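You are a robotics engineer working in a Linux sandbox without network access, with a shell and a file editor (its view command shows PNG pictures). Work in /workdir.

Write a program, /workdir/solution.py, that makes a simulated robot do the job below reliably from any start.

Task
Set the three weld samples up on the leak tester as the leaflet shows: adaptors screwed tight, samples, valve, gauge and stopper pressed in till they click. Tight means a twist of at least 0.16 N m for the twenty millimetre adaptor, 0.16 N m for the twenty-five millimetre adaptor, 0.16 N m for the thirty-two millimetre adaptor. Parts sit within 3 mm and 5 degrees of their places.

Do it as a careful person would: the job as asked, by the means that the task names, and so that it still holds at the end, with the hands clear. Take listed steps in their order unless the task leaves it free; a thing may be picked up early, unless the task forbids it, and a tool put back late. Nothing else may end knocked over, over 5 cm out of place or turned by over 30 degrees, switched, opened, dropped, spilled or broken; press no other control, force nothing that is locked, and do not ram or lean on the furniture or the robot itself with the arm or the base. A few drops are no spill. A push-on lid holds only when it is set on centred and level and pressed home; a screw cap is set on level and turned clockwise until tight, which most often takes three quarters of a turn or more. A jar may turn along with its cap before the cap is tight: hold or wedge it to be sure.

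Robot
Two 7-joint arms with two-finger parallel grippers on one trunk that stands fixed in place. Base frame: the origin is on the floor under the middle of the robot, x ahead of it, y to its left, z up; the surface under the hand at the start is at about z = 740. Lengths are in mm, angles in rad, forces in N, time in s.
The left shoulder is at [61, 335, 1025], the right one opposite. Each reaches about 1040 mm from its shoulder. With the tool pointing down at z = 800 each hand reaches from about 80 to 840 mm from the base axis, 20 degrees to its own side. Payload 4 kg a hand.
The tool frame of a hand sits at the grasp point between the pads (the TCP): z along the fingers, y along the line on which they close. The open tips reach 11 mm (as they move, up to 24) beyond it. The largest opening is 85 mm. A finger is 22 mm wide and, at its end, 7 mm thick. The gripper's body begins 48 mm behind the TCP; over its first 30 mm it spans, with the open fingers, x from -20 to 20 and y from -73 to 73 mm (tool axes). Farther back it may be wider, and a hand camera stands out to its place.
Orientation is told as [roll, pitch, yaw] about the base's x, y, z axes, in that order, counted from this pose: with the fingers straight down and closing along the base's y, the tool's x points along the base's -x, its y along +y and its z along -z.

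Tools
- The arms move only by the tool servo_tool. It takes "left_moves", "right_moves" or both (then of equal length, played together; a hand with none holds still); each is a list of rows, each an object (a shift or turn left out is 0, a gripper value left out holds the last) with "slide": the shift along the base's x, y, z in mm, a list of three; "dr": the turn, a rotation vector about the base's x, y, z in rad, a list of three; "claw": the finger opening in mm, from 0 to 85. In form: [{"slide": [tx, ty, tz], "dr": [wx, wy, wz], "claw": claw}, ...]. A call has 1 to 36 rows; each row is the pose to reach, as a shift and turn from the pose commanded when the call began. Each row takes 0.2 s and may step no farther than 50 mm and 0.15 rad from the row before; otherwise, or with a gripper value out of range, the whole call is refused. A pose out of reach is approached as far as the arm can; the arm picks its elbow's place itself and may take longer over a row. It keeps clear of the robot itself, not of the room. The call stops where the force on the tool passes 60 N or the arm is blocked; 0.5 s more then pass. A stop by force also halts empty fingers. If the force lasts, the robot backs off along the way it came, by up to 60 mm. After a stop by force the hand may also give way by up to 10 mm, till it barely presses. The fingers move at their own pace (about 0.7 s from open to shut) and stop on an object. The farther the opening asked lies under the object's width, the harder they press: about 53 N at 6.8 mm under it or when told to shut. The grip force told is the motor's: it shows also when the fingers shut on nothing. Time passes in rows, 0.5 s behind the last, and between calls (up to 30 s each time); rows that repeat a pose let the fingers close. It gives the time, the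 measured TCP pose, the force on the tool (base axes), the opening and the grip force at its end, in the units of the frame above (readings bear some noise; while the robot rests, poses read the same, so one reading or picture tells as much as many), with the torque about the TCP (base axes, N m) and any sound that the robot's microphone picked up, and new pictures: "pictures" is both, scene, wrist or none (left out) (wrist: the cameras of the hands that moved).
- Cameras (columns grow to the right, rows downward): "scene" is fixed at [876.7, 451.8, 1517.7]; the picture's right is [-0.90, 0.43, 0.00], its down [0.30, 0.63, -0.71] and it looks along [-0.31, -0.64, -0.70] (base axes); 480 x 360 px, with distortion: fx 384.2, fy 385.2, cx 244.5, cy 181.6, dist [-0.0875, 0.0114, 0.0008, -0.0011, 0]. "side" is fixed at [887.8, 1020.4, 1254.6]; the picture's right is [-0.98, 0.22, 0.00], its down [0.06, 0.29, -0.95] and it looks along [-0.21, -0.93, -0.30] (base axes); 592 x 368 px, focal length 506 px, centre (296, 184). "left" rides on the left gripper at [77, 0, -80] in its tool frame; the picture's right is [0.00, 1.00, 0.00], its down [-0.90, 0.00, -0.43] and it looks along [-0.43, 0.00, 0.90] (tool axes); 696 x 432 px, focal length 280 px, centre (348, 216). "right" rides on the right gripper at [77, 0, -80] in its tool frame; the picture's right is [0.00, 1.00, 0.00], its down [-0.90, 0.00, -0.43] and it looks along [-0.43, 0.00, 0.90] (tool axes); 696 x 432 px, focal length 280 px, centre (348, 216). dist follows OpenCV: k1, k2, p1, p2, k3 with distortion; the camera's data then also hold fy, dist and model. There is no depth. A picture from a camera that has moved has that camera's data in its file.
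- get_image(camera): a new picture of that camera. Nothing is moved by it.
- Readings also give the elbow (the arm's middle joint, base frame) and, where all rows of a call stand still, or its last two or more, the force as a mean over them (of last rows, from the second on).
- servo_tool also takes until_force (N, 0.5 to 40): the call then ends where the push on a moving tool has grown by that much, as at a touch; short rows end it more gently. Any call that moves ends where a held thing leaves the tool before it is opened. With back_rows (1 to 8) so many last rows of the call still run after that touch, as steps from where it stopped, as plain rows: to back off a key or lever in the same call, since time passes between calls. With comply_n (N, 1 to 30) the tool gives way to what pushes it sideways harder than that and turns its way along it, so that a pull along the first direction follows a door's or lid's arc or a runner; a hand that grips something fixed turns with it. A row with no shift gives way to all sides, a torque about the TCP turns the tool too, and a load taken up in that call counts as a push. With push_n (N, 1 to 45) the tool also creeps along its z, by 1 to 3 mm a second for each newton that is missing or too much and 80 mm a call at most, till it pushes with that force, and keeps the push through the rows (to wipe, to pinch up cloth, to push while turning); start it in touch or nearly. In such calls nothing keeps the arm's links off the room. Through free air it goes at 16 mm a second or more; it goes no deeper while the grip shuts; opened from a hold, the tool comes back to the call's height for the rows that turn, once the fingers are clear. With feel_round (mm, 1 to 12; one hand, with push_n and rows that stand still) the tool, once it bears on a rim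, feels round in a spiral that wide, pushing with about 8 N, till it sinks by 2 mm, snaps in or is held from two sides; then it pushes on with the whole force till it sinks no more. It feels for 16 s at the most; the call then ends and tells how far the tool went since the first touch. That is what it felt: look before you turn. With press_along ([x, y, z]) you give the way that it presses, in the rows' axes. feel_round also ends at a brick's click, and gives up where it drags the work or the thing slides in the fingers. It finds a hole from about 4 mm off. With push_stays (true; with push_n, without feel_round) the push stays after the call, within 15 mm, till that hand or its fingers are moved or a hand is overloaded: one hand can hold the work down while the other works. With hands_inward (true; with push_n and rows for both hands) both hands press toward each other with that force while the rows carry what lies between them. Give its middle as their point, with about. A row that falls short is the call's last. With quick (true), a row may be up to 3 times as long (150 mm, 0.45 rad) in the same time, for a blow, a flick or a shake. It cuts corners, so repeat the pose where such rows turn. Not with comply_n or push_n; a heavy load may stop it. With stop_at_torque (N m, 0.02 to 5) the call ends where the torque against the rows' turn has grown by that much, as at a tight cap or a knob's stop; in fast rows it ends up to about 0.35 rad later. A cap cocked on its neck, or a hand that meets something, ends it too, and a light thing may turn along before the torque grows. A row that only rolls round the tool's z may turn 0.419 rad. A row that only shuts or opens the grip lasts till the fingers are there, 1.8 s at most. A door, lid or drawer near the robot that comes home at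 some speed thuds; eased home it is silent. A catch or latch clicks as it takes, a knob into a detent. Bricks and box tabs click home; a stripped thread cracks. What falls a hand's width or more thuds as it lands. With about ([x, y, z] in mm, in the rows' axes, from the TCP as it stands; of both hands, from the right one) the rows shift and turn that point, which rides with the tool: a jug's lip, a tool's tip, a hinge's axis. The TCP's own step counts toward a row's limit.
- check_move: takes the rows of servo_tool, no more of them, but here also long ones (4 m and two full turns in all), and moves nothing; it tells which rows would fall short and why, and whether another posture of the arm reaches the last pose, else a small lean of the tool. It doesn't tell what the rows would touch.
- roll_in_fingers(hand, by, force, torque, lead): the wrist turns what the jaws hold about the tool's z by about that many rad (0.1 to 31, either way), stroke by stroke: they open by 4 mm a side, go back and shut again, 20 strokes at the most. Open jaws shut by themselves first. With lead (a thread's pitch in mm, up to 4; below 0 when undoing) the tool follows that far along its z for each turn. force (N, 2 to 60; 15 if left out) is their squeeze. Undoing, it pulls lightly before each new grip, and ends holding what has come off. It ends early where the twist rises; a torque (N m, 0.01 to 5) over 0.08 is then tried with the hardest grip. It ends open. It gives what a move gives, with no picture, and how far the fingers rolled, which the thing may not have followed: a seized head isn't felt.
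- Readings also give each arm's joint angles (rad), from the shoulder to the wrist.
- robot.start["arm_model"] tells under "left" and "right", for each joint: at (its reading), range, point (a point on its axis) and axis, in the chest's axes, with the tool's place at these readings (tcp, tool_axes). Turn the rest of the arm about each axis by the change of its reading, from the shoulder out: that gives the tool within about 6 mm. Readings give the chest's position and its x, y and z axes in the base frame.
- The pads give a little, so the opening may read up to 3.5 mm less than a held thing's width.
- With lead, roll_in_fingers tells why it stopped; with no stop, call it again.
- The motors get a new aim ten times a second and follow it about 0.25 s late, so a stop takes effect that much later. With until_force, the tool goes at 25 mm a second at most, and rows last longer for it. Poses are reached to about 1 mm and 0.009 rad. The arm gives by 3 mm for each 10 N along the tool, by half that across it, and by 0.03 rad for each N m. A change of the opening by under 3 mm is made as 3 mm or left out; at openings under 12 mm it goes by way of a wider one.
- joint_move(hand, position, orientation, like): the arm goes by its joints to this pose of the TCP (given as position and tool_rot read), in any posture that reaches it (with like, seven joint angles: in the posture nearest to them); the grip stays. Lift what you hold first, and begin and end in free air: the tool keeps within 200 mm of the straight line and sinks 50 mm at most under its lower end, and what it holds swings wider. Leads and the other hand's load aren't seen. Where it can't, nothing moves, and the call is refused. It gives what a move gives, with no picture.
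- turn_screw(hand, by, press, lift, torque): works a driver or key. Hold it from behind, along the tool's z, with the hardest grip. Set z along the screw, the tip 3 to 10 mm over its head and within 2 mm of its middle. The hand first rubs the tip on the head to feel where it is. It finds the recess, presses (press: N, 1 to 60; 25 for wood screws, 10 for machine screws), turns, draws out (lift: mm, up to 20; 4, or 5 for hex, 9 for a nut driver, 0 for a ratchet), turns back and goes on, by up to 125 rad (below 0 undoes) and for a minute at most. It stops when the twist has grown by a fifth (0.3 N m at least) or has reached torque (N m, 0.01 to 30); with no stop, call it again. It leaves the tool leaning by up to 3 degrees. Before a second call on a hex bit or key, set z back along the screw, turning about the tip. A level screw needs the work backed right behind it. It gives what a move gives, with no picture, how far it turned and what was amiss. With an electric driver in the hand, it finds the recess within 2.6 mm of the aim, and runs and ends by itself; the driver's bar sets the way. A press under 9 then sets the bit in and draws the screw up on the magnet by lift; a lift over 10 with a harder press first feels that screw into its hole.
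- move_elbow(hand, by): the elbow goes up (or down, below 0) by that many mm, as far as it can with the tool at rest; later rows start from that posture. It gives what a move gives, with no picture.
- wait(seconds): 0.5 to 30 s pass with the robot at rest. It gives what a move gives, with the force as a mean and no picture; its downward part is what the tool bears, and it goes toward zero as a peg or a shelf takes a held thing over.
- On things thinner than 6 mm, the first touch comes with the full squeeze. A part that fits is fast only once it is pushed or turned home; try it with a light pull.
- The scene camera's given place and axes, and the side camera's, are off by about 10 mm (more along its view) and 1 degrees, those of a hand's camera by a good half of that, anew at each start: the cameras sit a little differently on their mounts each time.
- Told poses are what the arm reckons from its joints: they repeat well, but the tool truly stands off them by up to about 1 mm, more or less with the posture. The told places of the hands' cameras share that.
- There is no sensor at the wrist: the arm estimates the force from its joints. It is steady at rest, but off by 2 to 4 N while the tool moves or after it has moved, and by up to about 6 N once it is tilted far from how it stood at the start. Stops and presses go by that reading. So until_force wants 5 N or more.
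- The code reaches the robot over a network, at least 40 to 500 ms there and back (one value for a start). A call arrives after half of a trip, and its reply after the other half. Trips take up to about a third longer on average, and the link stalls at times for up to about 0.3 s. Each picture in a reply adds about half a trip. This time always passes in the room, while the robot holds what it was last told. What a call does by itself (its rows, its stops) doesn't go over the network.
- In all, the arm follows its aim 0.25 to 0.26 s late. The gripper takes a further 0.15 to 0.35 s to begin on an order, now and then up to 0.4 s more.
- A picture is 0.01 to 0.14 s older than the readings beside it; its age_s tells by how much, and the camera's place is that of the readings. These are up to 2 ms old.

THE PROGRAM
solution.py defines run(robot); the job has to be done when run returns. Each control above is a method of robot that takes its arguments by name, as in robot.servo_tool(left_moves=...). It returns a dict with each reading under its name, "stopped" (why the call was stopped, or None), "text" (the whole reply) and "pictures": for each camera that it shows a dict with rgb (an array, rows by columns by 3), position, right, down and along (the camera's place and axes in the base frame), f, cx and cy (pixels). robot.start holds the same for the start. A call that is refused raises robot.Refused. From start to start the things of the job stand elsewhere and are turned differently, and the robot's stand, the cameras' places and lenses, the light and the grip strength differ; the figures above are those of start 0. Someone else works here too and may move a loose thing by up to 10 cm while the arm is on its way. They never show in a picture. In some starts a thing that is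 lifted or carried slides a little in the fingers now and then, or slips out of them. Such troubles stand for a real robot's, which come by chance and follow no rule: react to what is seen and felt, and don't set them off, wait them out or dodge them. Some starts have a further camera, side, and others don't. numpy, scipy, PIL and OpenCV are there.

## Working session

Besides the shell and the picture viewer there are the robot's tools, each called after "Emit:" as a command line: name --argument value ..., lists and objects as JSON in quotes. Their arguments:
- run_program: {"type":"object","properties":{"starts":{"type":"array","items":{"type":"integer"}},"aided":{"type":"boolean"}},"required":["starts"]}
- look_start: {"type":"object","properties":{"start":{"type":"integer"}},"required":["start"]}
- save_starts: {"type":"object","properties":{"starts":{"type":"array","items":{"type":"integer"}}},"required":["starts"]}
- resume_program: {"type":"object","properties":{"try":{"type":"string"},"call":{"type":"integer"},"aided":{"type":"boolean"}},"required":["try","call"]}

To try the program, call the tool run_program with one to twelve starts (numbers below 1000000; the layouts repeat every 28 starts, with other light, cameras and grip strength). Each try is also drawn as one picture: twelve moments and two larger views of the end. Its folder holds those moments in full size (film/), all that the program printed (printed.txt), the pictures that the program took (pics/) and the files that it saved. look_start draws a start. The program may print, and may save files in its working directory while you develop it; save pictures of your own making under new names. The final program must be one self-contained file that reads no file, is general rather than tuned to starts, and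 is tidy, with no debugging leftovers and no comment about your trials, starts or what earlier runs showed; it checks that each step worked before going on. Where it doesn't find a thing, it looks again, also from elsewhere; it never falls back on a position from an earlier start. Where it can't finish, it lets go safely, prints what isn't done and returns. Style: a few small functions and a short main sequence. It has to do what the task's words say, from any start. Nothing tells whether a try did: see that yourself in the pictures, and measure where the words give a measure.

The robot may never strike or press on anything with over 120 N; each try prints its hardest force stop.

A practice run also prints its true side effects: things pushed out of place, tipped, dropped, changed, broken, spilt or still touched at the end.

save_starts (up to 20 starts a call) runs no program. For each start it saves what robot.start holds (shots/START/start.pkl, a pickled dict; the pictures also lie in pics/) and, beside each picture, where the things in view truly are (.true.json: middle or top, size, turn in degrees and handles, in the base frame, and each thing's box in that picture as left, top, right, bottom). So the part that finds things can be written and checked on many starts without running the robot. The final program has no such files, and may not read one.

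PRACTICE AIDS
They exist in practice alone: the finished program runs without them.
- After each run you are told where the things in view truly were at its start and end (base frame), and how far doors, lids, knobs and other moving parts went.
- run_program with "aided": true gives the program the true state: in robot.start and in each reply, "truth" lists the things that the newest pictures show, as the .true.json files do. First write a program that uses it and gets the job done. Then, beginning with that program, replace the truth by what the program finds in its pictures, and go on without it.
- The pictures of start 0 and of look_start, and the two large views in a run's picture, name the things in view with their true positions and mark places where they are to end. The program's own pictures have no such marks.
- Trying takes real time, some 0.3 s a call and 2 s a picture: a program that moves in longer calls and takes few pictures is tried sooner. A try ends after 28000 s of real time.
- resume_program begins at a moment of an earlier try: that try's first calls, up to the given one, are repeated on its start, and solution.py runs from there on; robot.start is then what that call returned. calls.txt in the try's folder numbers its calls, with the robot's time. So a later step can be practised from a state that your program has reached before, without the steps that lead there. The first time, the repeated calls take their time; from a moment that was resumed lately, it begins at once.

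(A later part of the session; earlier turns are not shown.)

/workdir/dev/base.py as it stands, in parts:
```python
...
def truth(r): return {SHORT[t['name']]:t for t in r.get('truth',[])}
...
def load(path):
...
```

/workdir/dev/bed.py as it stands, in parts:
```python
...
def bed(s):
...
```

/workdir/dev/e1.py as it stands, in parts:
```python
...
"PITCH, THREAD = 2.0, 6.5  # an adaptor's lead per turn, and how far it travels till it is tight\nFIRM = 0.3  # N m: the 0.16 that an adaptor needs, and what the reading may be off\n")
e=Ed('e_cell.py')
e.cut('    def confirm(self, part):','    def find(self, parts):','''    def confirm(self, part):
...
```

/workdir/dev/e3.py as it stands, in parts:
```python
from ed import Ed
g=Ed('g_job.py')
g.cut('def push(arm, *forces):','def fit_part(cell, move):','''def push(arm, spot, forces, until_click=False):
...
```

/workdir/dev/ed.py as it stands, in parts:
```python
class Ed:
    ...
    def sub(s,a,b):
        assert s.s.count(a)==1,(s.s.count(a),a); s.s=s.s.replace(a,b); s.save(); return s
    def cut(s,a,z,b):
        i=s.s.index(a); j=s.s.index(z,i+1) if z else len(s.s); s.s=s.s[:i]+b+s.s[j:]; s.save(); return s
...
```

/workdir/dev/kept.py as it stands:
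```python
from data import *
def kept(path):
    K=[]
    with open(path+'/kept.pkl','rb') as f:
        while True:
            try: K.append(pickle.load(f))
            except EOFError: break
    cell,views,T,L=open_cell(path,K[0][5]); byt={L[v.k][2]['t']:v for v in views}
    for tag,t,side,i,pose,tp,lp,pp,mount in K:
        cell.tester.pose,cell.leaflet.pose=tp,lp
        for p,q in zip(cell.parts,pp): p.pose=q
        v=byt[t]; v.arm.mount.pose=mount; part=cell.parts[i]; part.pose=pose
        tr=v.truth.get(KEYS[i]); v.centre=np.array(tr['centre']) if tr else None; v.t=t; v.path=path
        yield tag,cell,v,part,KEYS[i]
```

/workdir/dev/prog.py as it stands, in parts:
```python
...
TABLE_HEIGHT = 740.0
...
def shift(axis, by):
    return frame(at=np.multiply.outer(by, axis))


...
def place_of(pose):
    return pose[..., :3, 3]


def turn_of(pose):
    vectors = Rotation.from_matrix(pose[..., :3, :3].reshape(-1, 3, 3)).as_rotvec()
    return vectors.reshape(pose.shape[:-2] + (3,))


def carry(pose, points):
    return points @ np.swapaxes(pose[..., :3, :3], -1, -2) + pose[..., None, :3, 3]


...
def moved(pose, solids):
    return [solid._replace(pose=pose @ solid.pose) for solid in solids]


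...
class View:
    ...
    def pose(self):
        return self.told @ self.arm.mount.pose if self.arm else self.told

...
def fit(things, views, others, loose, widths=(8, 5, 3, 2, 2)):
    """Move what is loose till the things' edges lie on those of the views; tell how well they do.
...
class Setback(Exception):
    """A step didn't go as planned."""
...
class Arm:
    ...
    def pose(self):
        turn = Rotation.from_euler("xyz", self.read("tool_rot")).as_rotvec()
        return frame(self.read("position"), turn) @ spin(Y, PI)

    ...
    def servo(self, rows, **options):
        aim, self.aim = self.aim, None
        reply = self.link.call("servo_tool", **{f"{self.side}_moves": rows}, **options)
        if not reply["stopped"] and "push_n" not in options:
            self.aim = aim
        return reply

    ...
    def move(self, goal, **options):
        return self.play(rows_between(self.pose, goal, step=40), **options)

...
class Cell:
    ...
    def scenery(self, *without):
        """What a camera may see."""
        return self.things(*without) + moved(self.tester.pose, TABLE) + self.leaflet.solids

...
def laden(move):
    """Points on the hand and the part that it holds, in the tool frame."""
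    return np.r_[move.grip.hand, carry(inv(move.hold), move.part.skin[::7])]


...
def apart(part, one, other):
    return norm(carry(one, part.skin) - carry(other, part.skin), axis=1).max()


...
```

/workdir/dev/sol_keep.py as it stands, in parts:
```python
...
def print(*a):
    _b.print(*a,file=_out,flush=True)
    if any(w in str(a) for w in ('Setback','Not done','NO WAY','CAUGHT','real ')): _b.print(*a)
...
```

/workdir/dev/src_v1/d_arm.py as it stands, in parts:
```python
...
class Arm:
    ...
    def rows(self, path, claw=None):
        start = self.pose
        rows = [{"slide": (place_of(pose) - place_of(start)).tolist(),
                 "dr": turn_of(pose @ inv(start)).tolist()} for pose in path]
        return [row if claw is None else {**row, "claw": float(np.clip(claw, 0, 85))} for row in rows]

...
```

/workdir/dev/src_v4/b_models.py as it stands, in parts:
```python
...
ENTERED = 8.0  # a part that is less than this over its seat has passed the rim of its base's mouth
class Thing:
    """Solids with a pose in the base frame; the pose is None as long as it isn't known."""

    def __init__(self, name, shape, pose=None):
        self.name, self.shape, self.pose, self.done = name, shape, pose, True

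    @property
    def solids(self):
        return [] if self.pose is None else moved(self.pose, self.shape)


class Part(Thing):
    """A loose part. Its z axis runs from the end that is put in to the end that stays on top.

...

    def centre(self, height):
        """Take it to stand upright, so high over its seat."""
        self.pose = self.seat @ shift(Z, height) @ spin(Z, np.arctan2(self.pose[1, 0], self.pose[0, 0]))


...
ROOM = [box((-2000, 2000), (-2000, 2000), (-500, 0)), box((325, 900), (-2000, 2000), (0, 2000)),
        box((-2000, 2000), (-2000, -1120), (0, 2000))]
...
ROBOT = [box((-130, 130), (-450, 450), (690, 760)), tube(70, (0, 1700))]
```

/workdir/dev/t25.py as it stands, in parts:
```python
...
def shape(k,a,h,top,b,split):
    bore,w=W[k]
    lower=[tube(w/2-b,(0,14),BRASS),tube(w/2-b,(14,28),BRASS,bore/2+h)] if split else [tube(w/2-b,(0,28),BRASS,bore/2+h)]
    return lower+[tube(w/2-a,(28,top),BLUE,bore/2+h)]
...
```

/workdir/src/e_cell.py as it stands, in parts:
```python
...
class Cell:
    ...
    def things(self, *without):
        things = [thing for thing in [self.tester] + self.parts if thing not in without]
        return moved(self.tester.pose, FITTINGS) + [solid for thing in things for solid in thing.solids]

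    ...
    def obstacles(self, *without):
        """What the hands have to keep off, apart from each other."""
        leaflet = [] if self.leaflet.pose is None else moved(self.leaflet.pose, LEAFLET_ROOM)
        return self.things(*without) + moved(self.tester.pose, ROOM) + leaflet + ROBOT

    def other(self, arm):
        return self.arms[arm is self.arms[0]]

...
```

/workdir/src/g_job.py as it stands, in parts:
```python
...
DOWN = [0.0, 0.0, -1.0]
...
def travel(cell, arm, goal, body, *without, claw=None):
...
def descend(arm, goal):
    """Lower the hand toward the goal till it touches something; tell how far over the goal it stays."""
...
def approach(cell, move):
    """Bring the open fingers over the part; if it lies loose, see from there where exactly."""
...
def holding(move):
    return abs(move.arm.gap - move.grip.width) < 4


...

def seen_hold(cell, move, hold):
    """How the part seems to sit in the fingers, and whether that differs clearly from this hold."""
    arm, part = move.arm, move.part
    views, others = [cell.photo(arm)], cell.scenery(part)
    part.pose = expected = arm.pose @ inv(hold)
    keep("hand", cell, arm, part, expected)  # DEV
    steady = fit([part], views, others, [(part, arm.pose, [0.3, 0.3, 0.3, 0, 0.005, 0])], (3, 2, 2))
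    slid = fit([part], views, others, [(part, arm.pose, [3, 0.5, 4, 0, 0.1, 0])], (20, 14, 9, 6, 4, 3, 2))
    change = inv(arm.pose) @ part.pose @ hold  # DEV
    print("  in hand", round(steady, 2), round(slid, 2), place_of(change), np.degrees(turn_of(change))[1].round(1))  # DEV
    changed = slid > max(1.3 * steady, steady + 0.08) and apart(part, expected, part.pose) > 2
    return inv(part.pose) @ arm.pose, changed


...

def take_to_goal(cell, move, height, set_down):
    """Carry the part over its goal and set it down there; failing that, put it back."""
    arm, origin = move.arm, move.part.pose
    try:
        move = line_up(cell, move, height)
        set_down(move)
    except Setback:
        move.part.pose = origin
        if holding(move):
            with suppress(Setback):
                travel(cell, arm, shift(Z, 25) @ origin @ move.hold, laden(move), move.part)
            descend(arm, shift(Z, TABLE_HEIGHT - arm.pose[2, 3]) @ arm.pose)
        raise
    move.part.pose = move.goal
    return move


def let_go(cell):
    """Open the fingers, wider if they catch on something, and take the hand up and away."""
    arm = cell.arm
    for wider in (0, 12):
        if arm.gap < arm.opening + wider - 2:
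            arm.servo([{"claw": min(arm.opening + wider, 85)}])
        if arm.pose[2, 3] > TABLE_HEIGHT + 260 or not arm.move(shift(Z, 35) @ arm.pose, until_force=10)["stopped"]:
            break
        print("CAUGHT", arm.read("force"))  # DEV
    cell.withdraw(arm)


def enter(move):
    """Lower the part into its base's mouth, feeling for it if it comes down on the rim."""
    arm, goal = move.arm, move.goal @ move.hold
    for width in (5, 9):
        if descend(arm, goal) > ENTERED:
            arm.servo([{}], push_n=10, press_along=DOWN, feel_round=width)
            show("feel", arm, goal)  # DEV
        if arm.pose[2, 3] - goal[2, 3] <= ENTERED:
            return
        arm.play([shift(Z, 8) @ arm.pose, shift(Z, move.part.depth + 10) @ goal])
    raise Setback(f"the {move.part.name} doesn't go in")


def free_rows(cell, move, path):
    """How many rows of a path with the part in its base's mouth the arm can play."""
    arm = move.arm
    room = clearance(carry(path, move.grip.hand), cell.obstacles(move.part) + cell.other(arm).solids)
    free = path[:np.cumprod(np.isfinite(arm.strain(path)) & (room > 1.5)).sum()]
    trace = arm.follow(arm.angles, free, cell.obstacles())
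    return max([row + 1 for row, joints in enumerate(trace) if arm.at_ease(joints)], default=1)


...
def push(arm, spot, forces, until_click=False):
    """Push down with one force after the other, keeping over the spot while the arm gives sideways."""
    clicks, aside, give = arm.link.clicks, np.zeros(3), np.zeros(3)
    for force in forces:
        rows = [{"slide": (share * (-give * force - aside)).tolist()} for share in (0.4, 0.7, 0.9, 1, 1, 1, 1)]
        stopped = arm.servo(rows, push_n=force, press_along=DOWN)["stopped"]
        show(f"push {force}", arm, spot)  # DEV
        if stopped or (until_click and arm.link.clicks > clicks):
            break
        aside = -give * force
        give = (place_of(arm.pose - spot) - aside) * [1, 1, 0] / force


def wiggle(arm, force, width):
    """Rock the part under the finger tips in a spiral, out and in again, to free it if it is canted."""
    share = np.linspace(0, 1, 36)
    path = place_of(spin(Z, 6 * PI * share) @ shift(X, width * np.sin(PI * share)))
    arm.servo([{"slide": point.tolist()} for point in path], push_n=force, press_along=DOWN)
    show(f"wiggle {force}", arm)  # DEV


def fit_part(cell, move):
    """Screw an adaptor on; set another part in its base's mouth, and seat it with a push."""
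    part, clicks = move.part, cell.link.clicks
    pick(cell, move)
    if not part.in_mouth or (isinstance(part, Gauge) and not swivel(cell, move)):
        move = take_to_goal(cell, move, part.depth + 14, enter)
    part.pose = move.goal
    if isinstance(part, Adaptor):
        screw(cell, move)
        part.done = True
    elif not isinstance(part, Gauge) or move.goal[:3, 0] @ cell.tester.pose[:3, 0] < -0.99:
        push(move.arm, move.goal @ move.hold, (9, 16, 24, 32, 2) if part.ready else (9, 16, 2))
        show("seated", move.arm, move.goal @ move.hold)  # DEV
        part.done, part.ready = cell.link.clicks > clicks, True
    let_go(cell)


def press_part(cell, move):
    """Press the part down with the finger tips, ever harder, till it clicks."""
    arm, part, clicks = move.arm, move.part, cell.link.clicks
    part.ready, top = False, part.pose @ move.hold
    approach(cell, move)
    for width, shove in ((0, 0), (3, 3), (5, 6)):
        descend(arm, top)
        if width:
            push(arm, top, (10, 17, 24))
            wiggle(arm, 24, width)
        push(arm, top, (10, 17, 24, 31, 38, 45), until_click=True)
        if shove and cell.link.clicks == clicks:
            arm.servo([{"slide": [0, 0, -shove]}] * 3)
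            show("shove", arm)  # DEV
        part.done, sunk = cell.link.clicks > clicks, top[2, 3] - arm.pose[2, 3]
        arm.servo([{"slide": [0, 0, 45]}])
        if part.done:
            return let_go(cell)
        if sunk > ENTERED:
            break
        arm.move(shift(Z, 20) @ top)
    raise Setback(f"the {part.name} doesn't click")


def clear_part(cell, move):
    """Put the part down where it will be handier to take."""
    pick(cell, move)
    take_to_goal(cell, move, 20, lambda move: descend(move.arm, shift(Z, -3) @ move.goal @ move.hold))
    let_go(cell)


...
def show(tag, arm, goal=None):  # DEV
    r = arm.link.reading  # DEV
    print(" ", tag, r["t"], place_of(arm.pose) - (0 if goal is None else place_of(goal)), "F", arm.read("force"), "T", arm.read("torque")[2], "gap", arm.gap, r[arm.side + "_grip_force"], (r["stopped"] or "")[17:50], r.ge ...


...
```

```bash
cd /workdir/dev; df -h /tmp | tail -1; mkdir -p /tmp/pairs; cat > t44.py <<'EOF'
# cache pairs of in-hand pictures
from kept import *
import copy
path=sys.argv[1]; out=[]
L=load(path+'/log.pkl'); first=None
for tag,cell,v,part,key in kept(path):
    if tag!='hand': continue
    side=v.arm.side; rows=L[v.k-1][1].get(side+'_moves',[{}]); isfirst=len(rows)==1 and 'claw' in rows[0]
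    w=copy.copy(v); w.told=v.pose; w.arm=None; w.light=w.light.astype(np.float16); w.rgb=np.zeros(w.rgb.shape[:2]+(0,),np.uint8); w.colours=[cv2.imencode('.png',c)[1] for c in w.colours]
    rec=dict(view=w,others=cell.scenery(part),tool=v.tool,expected=part.pose,centre=v.centre,tilt=v.truth.get(key,{}).get('tilt'),tp=cell.tester.pose)
    if isfirst: first=rec
    elif first is not None:
        if first['centre'] is not None and rec['centre'] is not None: out.append((path.split('/')[-1],v.t,key,first,rec))
        first=None
pickle.dump(out,open('/tmp/pairs/'+path.split('/')[-1]+'.pkl','wb')); print(len(out),end=' ')
EOF
time (ls -d /workdir/runs/019_* /workdir/runs/020_* /workdir/runs/022_* | xargs -P2 -n1 timeout 100 python3 t44.py); du -sh /tmp/pairs
```

```text
/dev/vda        252G  5.1G   77G   7% /
13 11 11 14 11 13 10 10 8 7 11 11 10 8 8 7 11 11 9 10 10 11 10 10 9 7 990M	/tmp/pairs
real	1m11.757s
user	2m4.563s
sys	0m14.629s
```

```bash
cd /workdir/dev; cat > t45.py <<'EOF'
from bed import *
cell=bed(0)
def thaw(rec):
    v=rec['view']; v.light=v.light.astype(np.float32); v.colours=[cv2.imdecode(c,0) for c in v.colours]
def est(part,rec,hold,spread,widths):
    part.pose=rec['tool']@inv(hold)
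    q=fit([part],[rec['view']],rec['others'],[(part,rec['tool'],spread)],widths); return inv(part.pose)@rec['tool'],q
ST=([0.3,0.3,0.3,0,0.005,0],(3,2,2)); W=(20,14,9,6,4,3,2)
res=[]
for f in sorted(glob.glob('/tmp/pairs/*.pkl'))[int(sys.argv[1])::2]:
    for run,t,key,a,b in pickle.load(open(f,'rb')):
        thaw(a); thaw(b); part=cell.by[key]; nominal=inv(a['expected'])@a['tool']
        true=carry(inv(b['tool']),b['centre'][None].astype(float))[0]-carry(inv(a['tool']),a['centre'][None].astype(float))[0]
        r=dict(run=run,t=t,key=key,true=true,tilt=b['tilt'],nominal=nominal,tool=b['tool'],centre=b['centre'],tp=b['tp'])
        for name,spread in (('full',[3,0.5,4,0,0.1,0]),('stiff',[3,0.5,4,0,0.02,0]),('trans',[3,0.5,4,0,0,0])):
            before,q1=est(part,a,nominal,spread,(6,4,3,2))
            _,steady=est(part,b,before,*ST)
            now,q2=est(part,b,before,spread,W)
            _,back_steady=est(part,a,now,*ST)
            back,q3=est(part,a,now,spread,W)
            r[name]=dict(before=before,now=now,back=back,q1=q1,steady=steady,q2=q2,back_steady=back_steady,q3=q3)
        res.append(r)
pickle.dump(res,open(f'/tmp/res{sys.argv[1]}.pkl','wb'))
EOF
time (python3 t45.py 0 & python3 t45.py 1; wait)
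```

```text
real	1m51.708s
user	3m33.644s
sys	0m0.891s
```

```bash
cd /workdir/dev; cat > t46.py <<'EOF'
from bed import *
cell=bed(0); R=pickle.load(open('/tmp/res0.pkl','rb'))+pickle.load(open('/tmp/res1.pkl','rb')); print(len(R))
CZ=dict(s32=45,s25=48,s20=42,a32=16,a25=16,a20=16,val=29,gau=40.5,sto=20)
def pt(h,z): return carry(inv(h),np.array([[0,0,z]]))[0]
for name in ('full','stiff','trans'):
    print('==',name)
    for r in sorted(R,key=lambda r:-norm(r['true'])):
        e=r[name]; part=cell.by[r['key']]; c=CZ[r['key']]
        d=pt(e['now'],c)-pt(e['before'],c); d2=pt(e['now'],c)-pt(e['back'],c)
        r[name+'d']=d; r[name+'d2']=d2
        ap=apart(part,inv(e['now']),inv(e['before'])); ap2=apart(part,inv(e['now']),inv(e['back']))
        r[name+'ap']=(ap,ap2)
        if name=='full' and (norm(r['true'][[0,2]])>2.2 or r['tilt']>3 and r['tilt']<20 or ap2>3): print(r['run'],r['t'],r['key'],'true',r['true'].round(1),r['tilt'],'est',d.round(1),d2.round(1),'ap %.1f %.1f'%(ap,ap2),'q %.2f/%.2f back %.2f/%.2f'%(e['steady'],e['q2'],e['back_steady'],e['q3']), 'rot %.0f'%np.degrees(turn_of(inv(e['now'])@e['back']))[1])
    still=[r for r in R if norm(r['true'][[0,2]])<1.6 and (r['tilt']<2 or r['tilt']>20)]
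    print(len(still),'ap',np.percentile([r[name+'ap'][0] for r in still],[50,75,90,95,99,100]),'ap2',np.percentile([r[name+'ap'][1] for r in still],[50,75,90,95,99,100]))
    print('centre err', np.percentile([norm((r[name+'d']-r['true'])[[0,2]]) for r in R],[50,90,99,100]),np.percentile([norm((r[name+'d2']-r['true'])[[0,2]]) for r in R],[50,90,99,100]),'none',np.percentile([norm(r['true'][[0,2]]) for r in R],[50,90,99,100]))
EOF
python3 t46.py
```

```text
261
== full
019_start16 768.3 gau true [0.5 0.6 6.1] 1 est [1.8 0.5 2. ] [1.1 0.3 3.3] ap 2.9 3.7 q 0.07/0.19 back 0.09/0.20 rot 0
019_start25 200.8 a32 true [ 2.2 -0.6  4.9] 0 est [ 1.1 -0.7  5. ] [ 1.4 -0.7  4.6] ap 5.6 5.2 q 0.09/0.44 back 0.08/0.42 rot -1
022_start14 1152.1 sto true [-0.3  0.7  3.8] 3 est [ 1.8 -0.3  1.4] [ 1.5 -0.3  2. ] ap 3.5 4.5 q 0.22/0.40 back 0.17/0.33 rot 4
022_start11 368.2 a25 true [-1.9  0.6  2.5] 2 est [-2.3  0.3  3. ] [-2.2  0.3  2.9] ap 4.0 3.9 q 0.25/0.45 back 0.31/0.47 rot -1
019_start10 1123.0 gau true [ 2.6 -0.7  1.3] 6 est [ 2.2 -0.6  1.3] [ 2.  -0.6  1.6] ap 4.4 5.1 q 0.07/0.15 back 0.16/0.27 rot 5
019_start13 295.8 a20 true [-1.4 -0.2  2.6] 3 est [-0.1  0.   1.8] [-0.2 -0.   1.8] ap 2.5 2.6 q 0.15/0.36 back 0.31/0.36 rot -2
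022_start4 1089.3 val true [-0.8 -0.9  2.7] 4 est [-0.3 -0.2  4.9] [ 0.2 -0.1  2.9] ap 6.4 3.0 q 0.18/0.34 back 0.17/0.23 rot 0
019_start0 543.6 s25 true [-0.1  1.8  2.4] 80 est [-0.8  0.5  1.4] [-1.2  0.2  1.9] ap 4.2 4.9 q 0.31/0.42 back 0.36/0.45 rot 3
022_start11 1175.1 s32 true [-2.3 -0.7  1.5] 6 est [-3.5 -0.2  6.7] [-3.2 -0.2  5.3] ap 9.7 9.2 q 0.13/0.53 back 0.23/0.52 rot -4
019_start0 828.4 gau true [-1.4 -1.7  1.4] 1 est [-0.3  0.3  0.5] [ 2.  -0.4 -1.5] ap 3.2 3.0 q 0.15/0.09 back 0.15/0.23 rot 1
022_start11 1107.3 s25 true [-0.7  1.   2.4] 3 est [-0.5  0.7  3.2] [0.1 0.7 2.6] ap 3.9 4.1 q 0.32/0.54 back 0.36/0.54 rot -2
019_start25 969.7 val true [-0.2 -0.3  2.6] 3 est [-1.7 -0.1  1.1] [-1.5 -0.1  0.8] ap 3.4 3.1 q 0.32/0.57 back 0.35/0.55 rot 3
019_start6 547.6 s20 true [ 0.2 -1.4  2.2] 4 est [ 0.9 -0.  -0.1] [ 0.8  0.1 -0. ] ap 4.4 4.4 q 0.29/0.53 back 0.22/0.37 rot 5
019_start0 606.1 s25 true [-0.7 -0.   2.2] 0 est [-0.3  0.6  0.4] [-0.4  0.5  0.2] ap 0.8 0.6 q 0.63/0.68 back 0.67/0.57 rot -0
022_start14 641.0 s25 true [ 2.  -0.4  1. ] 2 est [-0.6 -0.3  0.1] [-0.8 -0.3 -0.3] ap 1.2 1.0 q 0.32/0.62 back 0.34/0.54 rot 0
019_start16 627.2 s20 true [-1.3  0.1  1.7] 7 est [-6.8  0.2  0.4] [-6.4  0.2 -0.1] ap 7.9 7.6 q 0.09/0.32 back 0.14/0.49 rot -3
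020_start24 726.3 s32 true [-0.7  1.1  1.5] 3 est [ 1.  -0.5  2.1] [ 0.9 -0.5  2.1] ap 4.5 4.6 q 0.24/0.55 back 0.26/0.47 rot -3
019_start0 930.9 sto true [ 1.7 -0.7 -0.6] 0 est [ 2.6 -0.  -0.7] [ 2.6 -0.1 -0.9] ap 4.0 4.0 q 0.23/0.43 back 0.23/0.27 rot 3
019_start13 678.0 gau true [ 1.7 -0.5  0.4] 0 est [-0.8  0.2 -1. ] [ 1.   0.1 -2.5] ap 2.4 4.6 q 0.12/0.23 back 0.11/0.28 rot -3
022_start11 1336.1 gau true [-1.4 -1.   0.6] 3 est [-0.5  0.2 -1.9] [ 2.4 -0.1 -4.8] ap 2.3 6.8 q 0.04/0.10 back 0.04/0.25 rot -2
019_start6 806.2 sto true [-1.7 -0.4 -0.4] 0 est [ 1.4 -0.6 -1.4] [ 3.1 -0.1 -1.6] ap 3.1 5.5 q 0.19/0.30 back 0.13/0.12 rot 5
019_start25 1157.2 gau true [ 1.3 -0.4  1.1] 5 est [ 2.1 -0.  -0.9] [ 2.  -0.1 -0.5] ap 6.3 5.1 q 0.08/0.17 back 0.08/0.27 rot 5
019_start25 676.6 s20 true [-1.7 -0.2 -0. ] 1 est [-5.1 -0.3 -0.2] [-5.  -0.3 -0.4] ap 6.4 6.2 q 0.12/0.38 back 0.21/0.56 rot -2
022_start4 1015.1 gau true [ 0.1 -0.4  1.6] 4 est [-0.2 -0.1 -0.9] [ 0.3 -0.1 -1.3] ap 4.0 4.4 q 0.18/0.28 back 0.18/0.34 rot 4
022_start14 1009.7 gau true [0.3 0.8 1.3] 4 est [-6.1 -0.1  6.7] [-6.   0.   6.5] ap 16.5 16.2 q 0.09/0.17 back 0.14/0.27 rot -10
019_start13 487.3 s25 true [1.5 0.4 0.4] 0 est [-2.1 -0.3 -1.1] [ 0.2 -0.4 -0.1] ap 4.5 3.7 q 0.15/0.51 back 0.17/0.32 rot 4
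020_start24 762.9 s20 true [-0.7  1.2  0.5] 0 est [ 0.2 -0.4  3.3] [ 0.6 -0.4  2.6] ap 4.5 3.5 q 0.31/0.54 back 0.35/0.55 rot 1
019_start25 777.6 gau true [-0.7 -0.2  1.3] 4 est [-1.9 -0.1  4.3] [-1.8 -0.2  3. ] ap 9.7 6.7 q 0.13/0.14 back 0.26/0.38 rot -4
019_start10 1237.9 gau true [-1.1 -0.8  0.5] 4 est [ 1.2 -0.2 -1.3] [-1.6 -0.   0.3] ap 4.8 2.6 q 0.12/0.11 back 0.16/0.14 rot 2
019_start10 461.8 a25 true [ 0.5 -1.   0.9] 90 est [2.6 0.1 0.5] [2.6 0.1 0.4] ap 3.6 3.6 q 0.07/0.67 back 0.10/0.28 rot 2
022_start7 1185.3 sto true [ 0.4 -1.4 -0.2] 1 est [ 3.5  0.  -2.4] [ 4.1  0.2 -1.9] ap 6.2 7.1 q 0.23/0.34 back 0.20/0.18 rot 6
022_start4 623.4 gau true [ 0.7 -1.1  0.5] 93 est [ 0.4 -1.3  1.8] [ 0.5 -1.1  1.8] ap 4.9 4.6 q 0.13/0.14 back 0.14/0.33 rot -4
019_start10 989.5 s32 true [ 0.6  1.1 -0.7] 0 est [ 0.2 -0.5  3.1] [ 0.3 -0.5  2.8] ap 5.0 4.5 q 0.43/0.56 back 0.47/0.65 rot 2
019_start3 870.6 s32 true [-1.1 -0.8 -0.2] 1 est [-2.5 -0.  -1.2] [-2.7  0.  -1.8] ap 3.9 4.9 q 0.06/0.58 back 0.03/0.61 rot -2
019_start3 1010.4 gau true [ 1.3  0.2 -0.3] 0 est [ 2.1  0.2 -0.5] [ 2.1  0.  -0.5] ap 4.1 3.5 q 0.12/0.25 back 0.17/0.21 rot 2
022_start4 794.6 s25 true [0.6 1.  0.6] 1 est [-2.6  0.3 -0.5] [-2.4  0.3 -0.9] ap 3.9 4.1 q 0.13/0.45 back 0.12/0.31 rot -2
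020_start2 702.0 s25 true [0.6 0.7 0.9] 0 est [-2.5  0.8 -0.2] [-0.3  0.8  0.2] ap 4.0 3.3 q 0.16/0.51 back 0.20/0.43 rot 3
022_start5 1231.4 gau true [ 0.  -0.3 -1.2] 0 est [ 1.3  0.2 -1.9] [ 1.3  0.2 -1.8] ap 4.8 4.9 q 0.13/0.16 back 0.12/0.21 rot 4
020_start2 1623.5 sto true [-0.   0.5 -1. ] 9 est [-1.  -0.5  0.6] [-1.4 -0.2  0.8] ap 1.7 2.5 q 0.21/0.25 back 0.17/0.17 rot -2
019_start1 967.9 s32 true [-0.4 -0.8 -0.5] 1 est [-2.2  0.6 -0.6] [-2.1  0.3 -0.6] ap 3.5 3.3 q 0.06/0.35 back 0.21/0.34 rot -2
019_start16 734.5 gau true [-0.9 -0.4  0.2] 4 est [-0.3 -0.9  1.3] [-0.2 -0.8  1.2] ap 3.2 2.8 q 0.12/0.12 back 0.18/0.23 rot -2
022_start1 856.8 gau true [ 0.7 -0.1 -0.6] 0 est [ 1.  -0.  -0.8] [ 2.7  0.2 -2.1] ap 2.1 4.9 q 0.12/0.14 back 0.25/0.33 rot -3
020_start17 1432.9 sto true [-0.3  0.7 -0.4] 0 est [ 5.8 -0.1  1. ] [ 4.8 -0.1 -2.8] ap 8.3 9.7 q 0.11/0.38 back 0.19/0.22 rot 9
022_start1 695.4 s32 true [ 0.8  0.2 -0.1] 0 est [ 1.2 -0.5 -0.7] [ 1.2 -0.5 -0.4] ap 5.1 4.2 q 0.16/0.31 back 0.25/0.48 rot -3
019_start10 1376.5 sto true [-0.8 -0.3  0.2] 0 est [ 2.3  0.4 -1.4] [ 1.9  0.4 -0.5] ap 4.3 4.5 q 0.33/0.48 back 0.26/0.43 rot 6
019_start3 919.2 s20 true [ 0.6 -0.2  0.5] 1 est [-2.7 -0.5 -0.6] [-2.4 -0.5 -1.1] ap 4.5 4.4 q 0.13/0.42 back 0.25/0.47 rot -3
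022_start5 942.5 val true [-0.7 -0.1  0.5] 89 est [-0.3 -0.3  1.2] [ 0.1 -0.3  1.4] ap 1.8 3.5 q 0.41/0.46 back 0.29/0.37 rot -4
020_start1 704.4 s32 true [ 0.5  0.4 -0.4] 0 est [ 0.6 -0.6 -0.6] [ 0.7 -0.6 -0.3] ap 4.8 3.5 q 0.17/0.30 back 0.38/0.48 rot -3
022_start15 829.7 gau true [-0.   0.5 -0.6] 1 est [-1.5  0.5  0.3] [ 1.3  0.1 -2.1] ap 1.7 4.2 q 0.22/0.26 back 0.19/0.26 rot -3
022_start5 1134.1 s20 true [0.2 0.6 0.5] 1 est [-2.2 -0.4 -0.2] [-1.  -0.3  0.5] ap 3.8 3.2 q 0.15/0.40 back 0.20/0.43 rot 3
020_start5 822.1 s25 true [0.5 0.2 0.6] 1 est [-2.1  0.1  0.3] [0.4 0.2 0.9] ap 3.1 5.1 q 0.28/0.42 back 0.33/0.39 rot 5
020_start5 783.6 val true [-0.5 -0.5  0. ] 89 est [-0.1 -0.1  1.1] [-0.3 -0.2  1.9] ap 1.4 3.5 q 0.40/0.43 back 0.33/0.35 rot -3
020_start2 1321.0 gau true [ 0.   0.1 -0.7] 0 est [-2.1  0.2 -1. ] [ 1.3 -0.  -3.2] ap 3.5 3.7 q 0.09/0.19 back 0.07/0.23 rot 0
019_start25 1072.7 sto true [-0.6  0.2 -0.3] 0 est [ 1.6 -0.3 -1.2] [ 1.5 -0.3 -0.9] ap 4.0 3.9 q 0.26/0.42 back 0.20/0.38 rot 5
020_start17 1319.8 val true [-0.2 -0.2  0.6] 2 est [-2.4  0.2 -1.3] [-2.1 -0.  -1.7] ap 3.5 3.5 q 0.11/0.38 back 0.18/0.43 rot -2
019_start3 1165.0 sto true [-0.6  0.3 -0.1] 0 est [ 0.2  0.1 -0.3] [-0.5 -0.1  1. ] ap 0.5 3.1 q 0.34/0.35 back 0.29/0.29 rot 5
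022_start7 649.9 s25 true [ 0.3  0.5 -0.3] 1 est [ 1.  -0.3  1.2] [ 1.  -0.3  1.1] ap 3.9 3.7 q 0.44/0.49 back 0.47/0.48 rot 3
019_start25 1196.2 gau true [ 0.1  0.  -0.6] 1 est [-0.2  0.1  1.8] [-0.1  0.   1.2] ap 4.0 3.5 q 0.17/0.23 back 0.18/0.28 rot -3
019_start13 454.3 gau true [-0.3 -0.2  0.5] 95 est [ 1.7 -0.5 -2. ] [ 1.7 -0.5 -2.2] ap 2.9 3.1 q 0.25/0.24 back 0.23/0.28 rot 0
020_start2 811.1 s32 true [ 0.1 -0.4 -0.3] 1 est [ 1.6 -0.1 -1.6] [ 1.7 -0.3 -2.5] ap 3.1 6.2 q 0.29/0.30 back 0.31/0.43 rot 4
022_start4 1149.1 sto true [-0.2 -0.5  0.1] 1 est [ 1.9 -0.2 -1.9] [ 1.9 -0.2 -1.9] ap 4.0 4.0 q 0.22/0.37 back 0.33/0.35 rot 3
019_start6 693.4 gau true [-0.4 -0.1  0.3] 1 est [-0.   0.  -1.7] [ 1.3 -0.  -2.8] ap 3.9 5.1 q 0.07/0.23 back 0.22/0.33 rot -3
022_start11 929.3 s32 true [-0.4 -0.2 -0.2] 89 est [ 0.5 -0.6 -2.1] [ 0.1 -0.5 -0.9] ap 3.7 3.3 q 0.51/0.59 back 0.40/0.60 rot 3
019_start1 1089.8 gau true [ 0.1 -0.4 -0. ] 1 est [-5.4  0.1  6.1] [-5.3  0.   4.7] ap 13.6 10.3 q 0.11/0.10 back 0.13/0.23 rot -5
019_start16 506.9 gau true [ 0.2 -0.2 -0.2] 97 est [-0.   0.   2.1] [0.2 0.2 1.8] ap 4.6 4.3 q 0.24/0.32 back 0.31/0.29 rot 3
022_start9 459.2 gau true [ 0.2  0.2 -0.2] 95 est [ 0.7  0.3 -0.3] [-0.9 -0.2 -2.6] ap 1.7 7.7 q 0.23/0.22 back 0.10/0.08 rot -7
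214 ap [ 1.6   3.07  4.37  5.67  8.69 13.58] ap2 [ 1.46  2.3   3.69  4.58  7.59 10.3 ]
centre err [1.32 3.08 5.91 8.37] [1.27 2.73 6.02 8.12] none [0.72 1.68 3.4  6.13]
== stiff
214 ap [1.48 2.   2.79 3.39 4.64 6.06] ap2 [1.21 1.76 2.45 3.08 4.29 5.43]
centre err [1.33 2.81 4.94 6.89] [1.31 2.73 4.93 7.26] none [0.72 1.68 3.4  6.13]
== trans
214 ap [1.21 1.71 2.5  3.17 4.45 5.75] ap2 [1.13 1.57 2.14 2.43 3.55 5.21]
centre err [1.31 2.84 5.61 7.87] [1.29 2.69 5.3  7.06] none [0.72 1.68 3.4  6.13]
```

```bash
cd /workdir/dev; cat >> t46.py <<'EOF'
print()
for r in sorted(R,key=lambda r:-r['transap'][0])[:34]:
    e=r['trans']; print(r['run'],r['t'],r['key'],'true',r['true'].round(1),r['tilt'],'est',r['transd'].round(1),'ap %.1f %.1f'%r['transap'],'q %.2f/%.2f back %.2f/%.2f'%(e['steady'],e['q2'],e['back_steady'],e['q3']))
EOF
python3 t46.py | tail -35
```

```text
022_start11 1175.1 s32 true [-2.3 -0.7  1.5] 6 est [-4.2 -0.3  9.1] ap 10.1 7.9 q 0.13/0.52 back 0.22/0.56
019_start16 627.2 s20 true [-1.3  0.1  1.7] 7 est [-5.9  0.1  0.8] ap 6.0 5.3 q 0.07/0.32 back 0.16/0.46
020_start17 1432.9 sto true [-0.3  0.7 -0.4] 0 est [ 5.5 -0.3  1.5] ap 5.8 5.2 q 0.12/0.37 back 0.19/0.20
022_start24 941.8 val true [-1.4 -0.4  0.3] 1 est [-2.3  0.8  4.8] ap 5.4 1.5 q 0.18/0.30 back 0.16/0.25
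019_start0 187.5 a20 true [-0.8 -1.3  0.2] 3 est [ 4.5 -0.4 -2.1] ap 5.0 4.6 q 0.15/0.20 back 0.09/0.33
019_start25 200.8 a32 true [ 2.2 -0.6  4.9] 0 est [ 0.9 -0.6  4.9] ap 5.0 4.9 q 0.09/0.37 back 0.08/0.41
022_start24 477.1 s20 true [-0.3  1.3  0.9] 85 est [-2.1 -0.1  3.9] ap 4.5 0.5 q 0.42/0.49 back 0.40/0.40
020_start24 483.0 s20 true [0.  0.9 0.4] 84 est [-1.9  0.   4. ] ap 4.4 0.6 q 0.42/0.49 back 0.39/0.41
020_start19 633.3 val true [-0.2 -0.7  0.1] 90 est [-1.2  0.2  4.1] ap 4.3 0.8 q 0.29/0.30 back 0.24/0.30
019_start25 676.6 s20 true [-1.7 -0.2 -0. ] 1 est [-4.2 -0.2  0. ] ap 4.2 4.0 q 0.12/0.34 back 0.23/0.54
022_start11 368.2 a25 true [-1.9  0.6  2.5] 2 est [-2.3  0.3  3.2] ap 4.0 3.9 q 0.24/0.45 back 0.30/0.47
019_start25 1072.7 sto true [-0.6  0.2 -0.3] 0 est [ 2.4 -0.2 -3. ] ap 3.9 3.6 q 0.24/0.44 back 0.23/0.26
022_start24 1064.1 val true [-0.8  0.2  0.8] 1 est [-3.   0.1  2. ] ap 3.6 2.2 q 0.29/0.47 back 0.26/0.36
022_start11 1336.1 gau true [-1.4 -1.   0.6] 3 est [ 1.6  0.3 -3.1] ap 3.5 5.7 q 0.07/0.09 back 0.06/0.26
022_start11 1107.3 s25 true [-0.7  1.   2.4] 3 est [-0.5  0.7  3.2] ap 3.3 3.1 q 0.32/0.54 back 0.37/0.55
019_start10 1376.5 sto true [-0.8 -0.3  0.2] 0 est [ 2.3  0.4 -2.4] ap 3.3 3.1 q 0.32/0.48 back 0.26/0.29
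019_start0 736.0 s20 true [-1.2 -2.2 -0.3] 1 est [-1.9 -0.8  2.5] ap 3.2 1.9 q 0.28/0.38 back 0.26/0.30
022_start11 1811.0 sto true [-0.3 -0.5  0. ] 1 est [ 2.4  0.  -2.2] ap 3.2 3.0 q 0.38/0.48 back 0.34/0.36
020_start17 1082.3 s20 true [0.2 1.  0.4] 0 est [ 1.5 -0.8 -2.6] ap 3.2 1.4 q 0.39/0.52 back 0.44/0.50
020_start5 739.2 gau true [ 1.  -0.6 -0.2] 96 est [ 2.7  0.4 -1.6] ap 3.2 4.0 q 0.13/0.20 back 0.16/0.15
022_start4 623.4 gau true [ 0.7 -1.1  0.5] 93 est [ 1.8 -1.1 -2.3] ap 3.1 3.0 q 0.13/0.13 back 0.25/0.33
022_start7 1185.3 sto true [ 0.4 -1.4 -0.2] 1 est [ 2.3 -0.  -2. ] ap 3.1 3.0 q 0.26/0.31 back 0.20/0.15
022_start15 829.7 gau true [-0.   0.5 -0.6] 1 est [-2.7  0.6  1.3] ap 3.1 0.8 q 0.14/0.26 back 0.24/0.26
022_start11 929.3 s32 true [-0.4 -0.2 -0.2] 89 est [ 0.6 -0.5 -2.9] ap 3.0 2.9 q 0.52/0.59 back 0.38/0.55
020_start17 1319.8 val true [-0.2 -0.2  0.6] 2 est [-3.   0.1  0.4] ap 3.0 2.5 q 0.10/0.40 back 0.24/0.44
019_start10 1123.0 gau true [ 2.6 -0.7  1.3] 6 est [ 2.7 -0.7 -0.6] ap 2.9 2.7 q 0.07/0.15 back 0.18/0.19
022_start1 1297.8 sto true [-0.3 -1.  -0.6] 1 est [ 2.2  0.5 -1.6] ap 2.8 2.4 q 0.19/0.24 back 0.23/0.24
022_start1 765.0 s20 true [-0.1  0.3  0.1] 1 est [-1.1  0.4  2.4] ap 2.7 2.1 q 0.26/0.41 back 0.23/0.34
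019_start6 97.8 a25 true [ 0.4  0.6 -0.2] 0 est [-2.2 -1.   1.1] ap 2.6 2.4 q 0.25/0.33 back 0.38/0.40
022_start4 1149.1 sto true [-0.2 -0.5  0.1] 1 est [ 1.4 -0.2 -2.2] ap 2.6 2.6 q 0.25/0.36 back 0.32/0.33
019_start16 768.3 gau true [0.5 0.6 6.1] 1 est [2.4 0.5 0.9] ap 2.6 3.0 q 0.07/0.19 back 0.09/0.20
019_start1 967.9 s32 true [-0.4 -0.8 -0.5] 1 est [-2.3  0.5  1. ] ap 2.6 1.9 q 0.04/0.34 back 0.23/0.31
020_start1 704.4 s32 true [ 0.5  0.4 -0.4] 0 est [ 0.6 -0.4  2.4] ap 2.5 2.5 q 0.16/0.27 back 0.35/0.45
019_start0 930.9 sto true [ 1.7 -0.7 -0.6] 0 est [ 2.2  0.  -1.1] ap 2.5 2.3 q 0.28/0.42 back 0.21/0.29
```

```bash
cd /workdir/dev; rm -rf /tmp/pairs; cp -r ../src src_v5; cat > e4.py <<'EOF'
from ed import Ed
g=Ed('g_job.py')
g.cut('def seen_hold(','def let_go(','''def take_to_goal(cell, move, height, set_down):
    """Carry the part to this height over its goal and set it down there; failing that, put it back."""
    arm, part = move.arm, move.part
    try:
        travel(cell, arm, shift(Z, height) @ move.goal @ move.hold, laden(move), part)
        if not holding(move):
            raise Setback(f"the {part.name} has slipped out of the fingers")
        set_down(move)
    except Setback:
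        if holding(move):
            with suppress(Setback):
                travel(cell, arm, shift(Z, 25) @ part.pose @ move.hold, laden(move), part)
            descend(arm, shift(Z, TABLE_HEIGHT - arm.pose[2, 3]) @ arm.pose)
        raise


''')
g.cut('def enter(','def free_rows(','''def enter(move):
    """Lower the part into its base's mouth, feeling for it if it comes down on the rim."""
    arm, goal = move.arm, move.goal @ move.hold
    if descend(arm, goal) > ENTERED:
        arm.servo([{}], push_n=10, press_along=DOWN, feel_round=5)
        show("feel", arm, goal)  # DEV
    x, y, z = place_of(arm.pose - goal)
    if z > ENTERED or np.hypot(x, y) > 5.5:
        arm.servo([{"slide": [0, 0, 20]}, {"slide": [0, 0, 40]}])
        raise Setback(f"the {move.part.name} doesn't go in")


''')
g.sub("move = take_to_goal(cell, move, part.depth + 14, enter)","take_to_goal(cell, move, part.depth + 14, enter)")
g.sub('''lambda move: descend(move.arm, shift(Z, -3) @ move.goal @ move.hold))
''','''lambda move: descend(move.arm, shift(Z, -3) @ move.goal @ move.hold))
    move.part.pose = move.goal
''')
g.sub('''        aside = -give * force
        give = (place_of(arm.pose - spot) - aside) * [1, 1, 0] / force
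''','''        aside = -give * force
        give = give + 0.7 * place_of(arm.pose - spot) * [1, 1, 0] / force
''')
g.cut('def press_part(','def clear_part(','''def press_part(cell, move):
    """Press the part down with the finger tips, ever harder, till it clicks."""
    arm, part, clicks = move.arm, move.part, cell.link.clicks
    part.ready, top = False, part.pose @ move.hold
    approach(cell, move)
    for width, force, shove in ((0, 0, 0), (5, 24, 3), (7, 32, 6)):
        descend(arm, top)
        if width:
            push(arm, top, (10, 17, force))
            wiggle(arm, force, width)
        if cell.link.clicks == clicks:
            push(arm, top, (10, 17, 24, 31, 38, 45), until_click=True)
        if shove and cell.link.clicks == clicks:
            arm.servo([{"slide": [0, 0, -shove]}] * 3)
            show("shove", arm)  # DEV
        part.done, sunk = cell.link.clicks > clicks, top[2, 3] - arm.pose[2, 3]
        arm.servo([{"slide": [0, 0, 45]}])
        if part.done:
            return let_go(cell)
        if sunk > ENTERED:
            break
        arm.move(shift(Z, 20) @ top)
    raise Setback(f"the {part.name} doesn't click")


''')
e=Ed('e_cell.py')
e.sub('''        """What the hands have to keep off, apart from each other."""
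''','''        """What the hands have to keep off, apart from each other; more so what is easily toppled."""
        berths = [solid._replace(half=solid.half + 5) for part in self.parts
                  if part not in without and part.wobbly for solid in part.solids]
''')
e.sub("return self.things(*without) + moved(self.tester.pose, ROOM) + leaflet + ROBOT","return self.things(*without) + berths + moved(self.tester.pose, ROOM) + leaflet + ROBOT")
b=Ed('b_models.py')
b.sub('''    def centre(self, height):''','''    @property
    def wobbly(self):
        """Whether it is tall and stands loose on one end."""
        loose = self.pose is not None and not (self.base.done and self.in_mouth)
        return loose and abs(self.pose[2, 2]) * self.length > 50

    def centre(self, height):''')
EOF
python3 e4.py; sh build.sh; cat all.sh; grep -n "apart\|def show\|def keep" ../src/*.py
```

```text
1498 solution.py
cd /workdir/dev; export OMP_NUM_THREADS=1 OPENBLAS_NUM_THREADS=1
python3 $1 0 2 > o0.txt 2>&1 & python3 $1 1 2 > o1.txt 2>&1; wait; sort -n o0.txt o1.txt
../src/a_geometry.py:107:    """Points on the surface of the solids, at most a step apart."""
../src/c_vision.py:33:    def shows(self, points, solids, colour=None):
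../src/e_cell.py:33:        """What the hands have to keep off, apart from each other; more so what is easily toppled."""
../src/g_job.py:17:def apart(part, one, other):
../src/g_job.py:37:        print("  again", round(quality, 2), round(apart(part, known, part.pose), 1))  # DEV
../src/g_job.py:39:        if quality < 0.12 or apart(part, known, part.pose) > 12:
../src/g_job.py:304:def show(tag, arm, goal=None):  # DEV
../src/g_job.py:309:def keep(tag, cell, arm, part, pose):  # DEV
```

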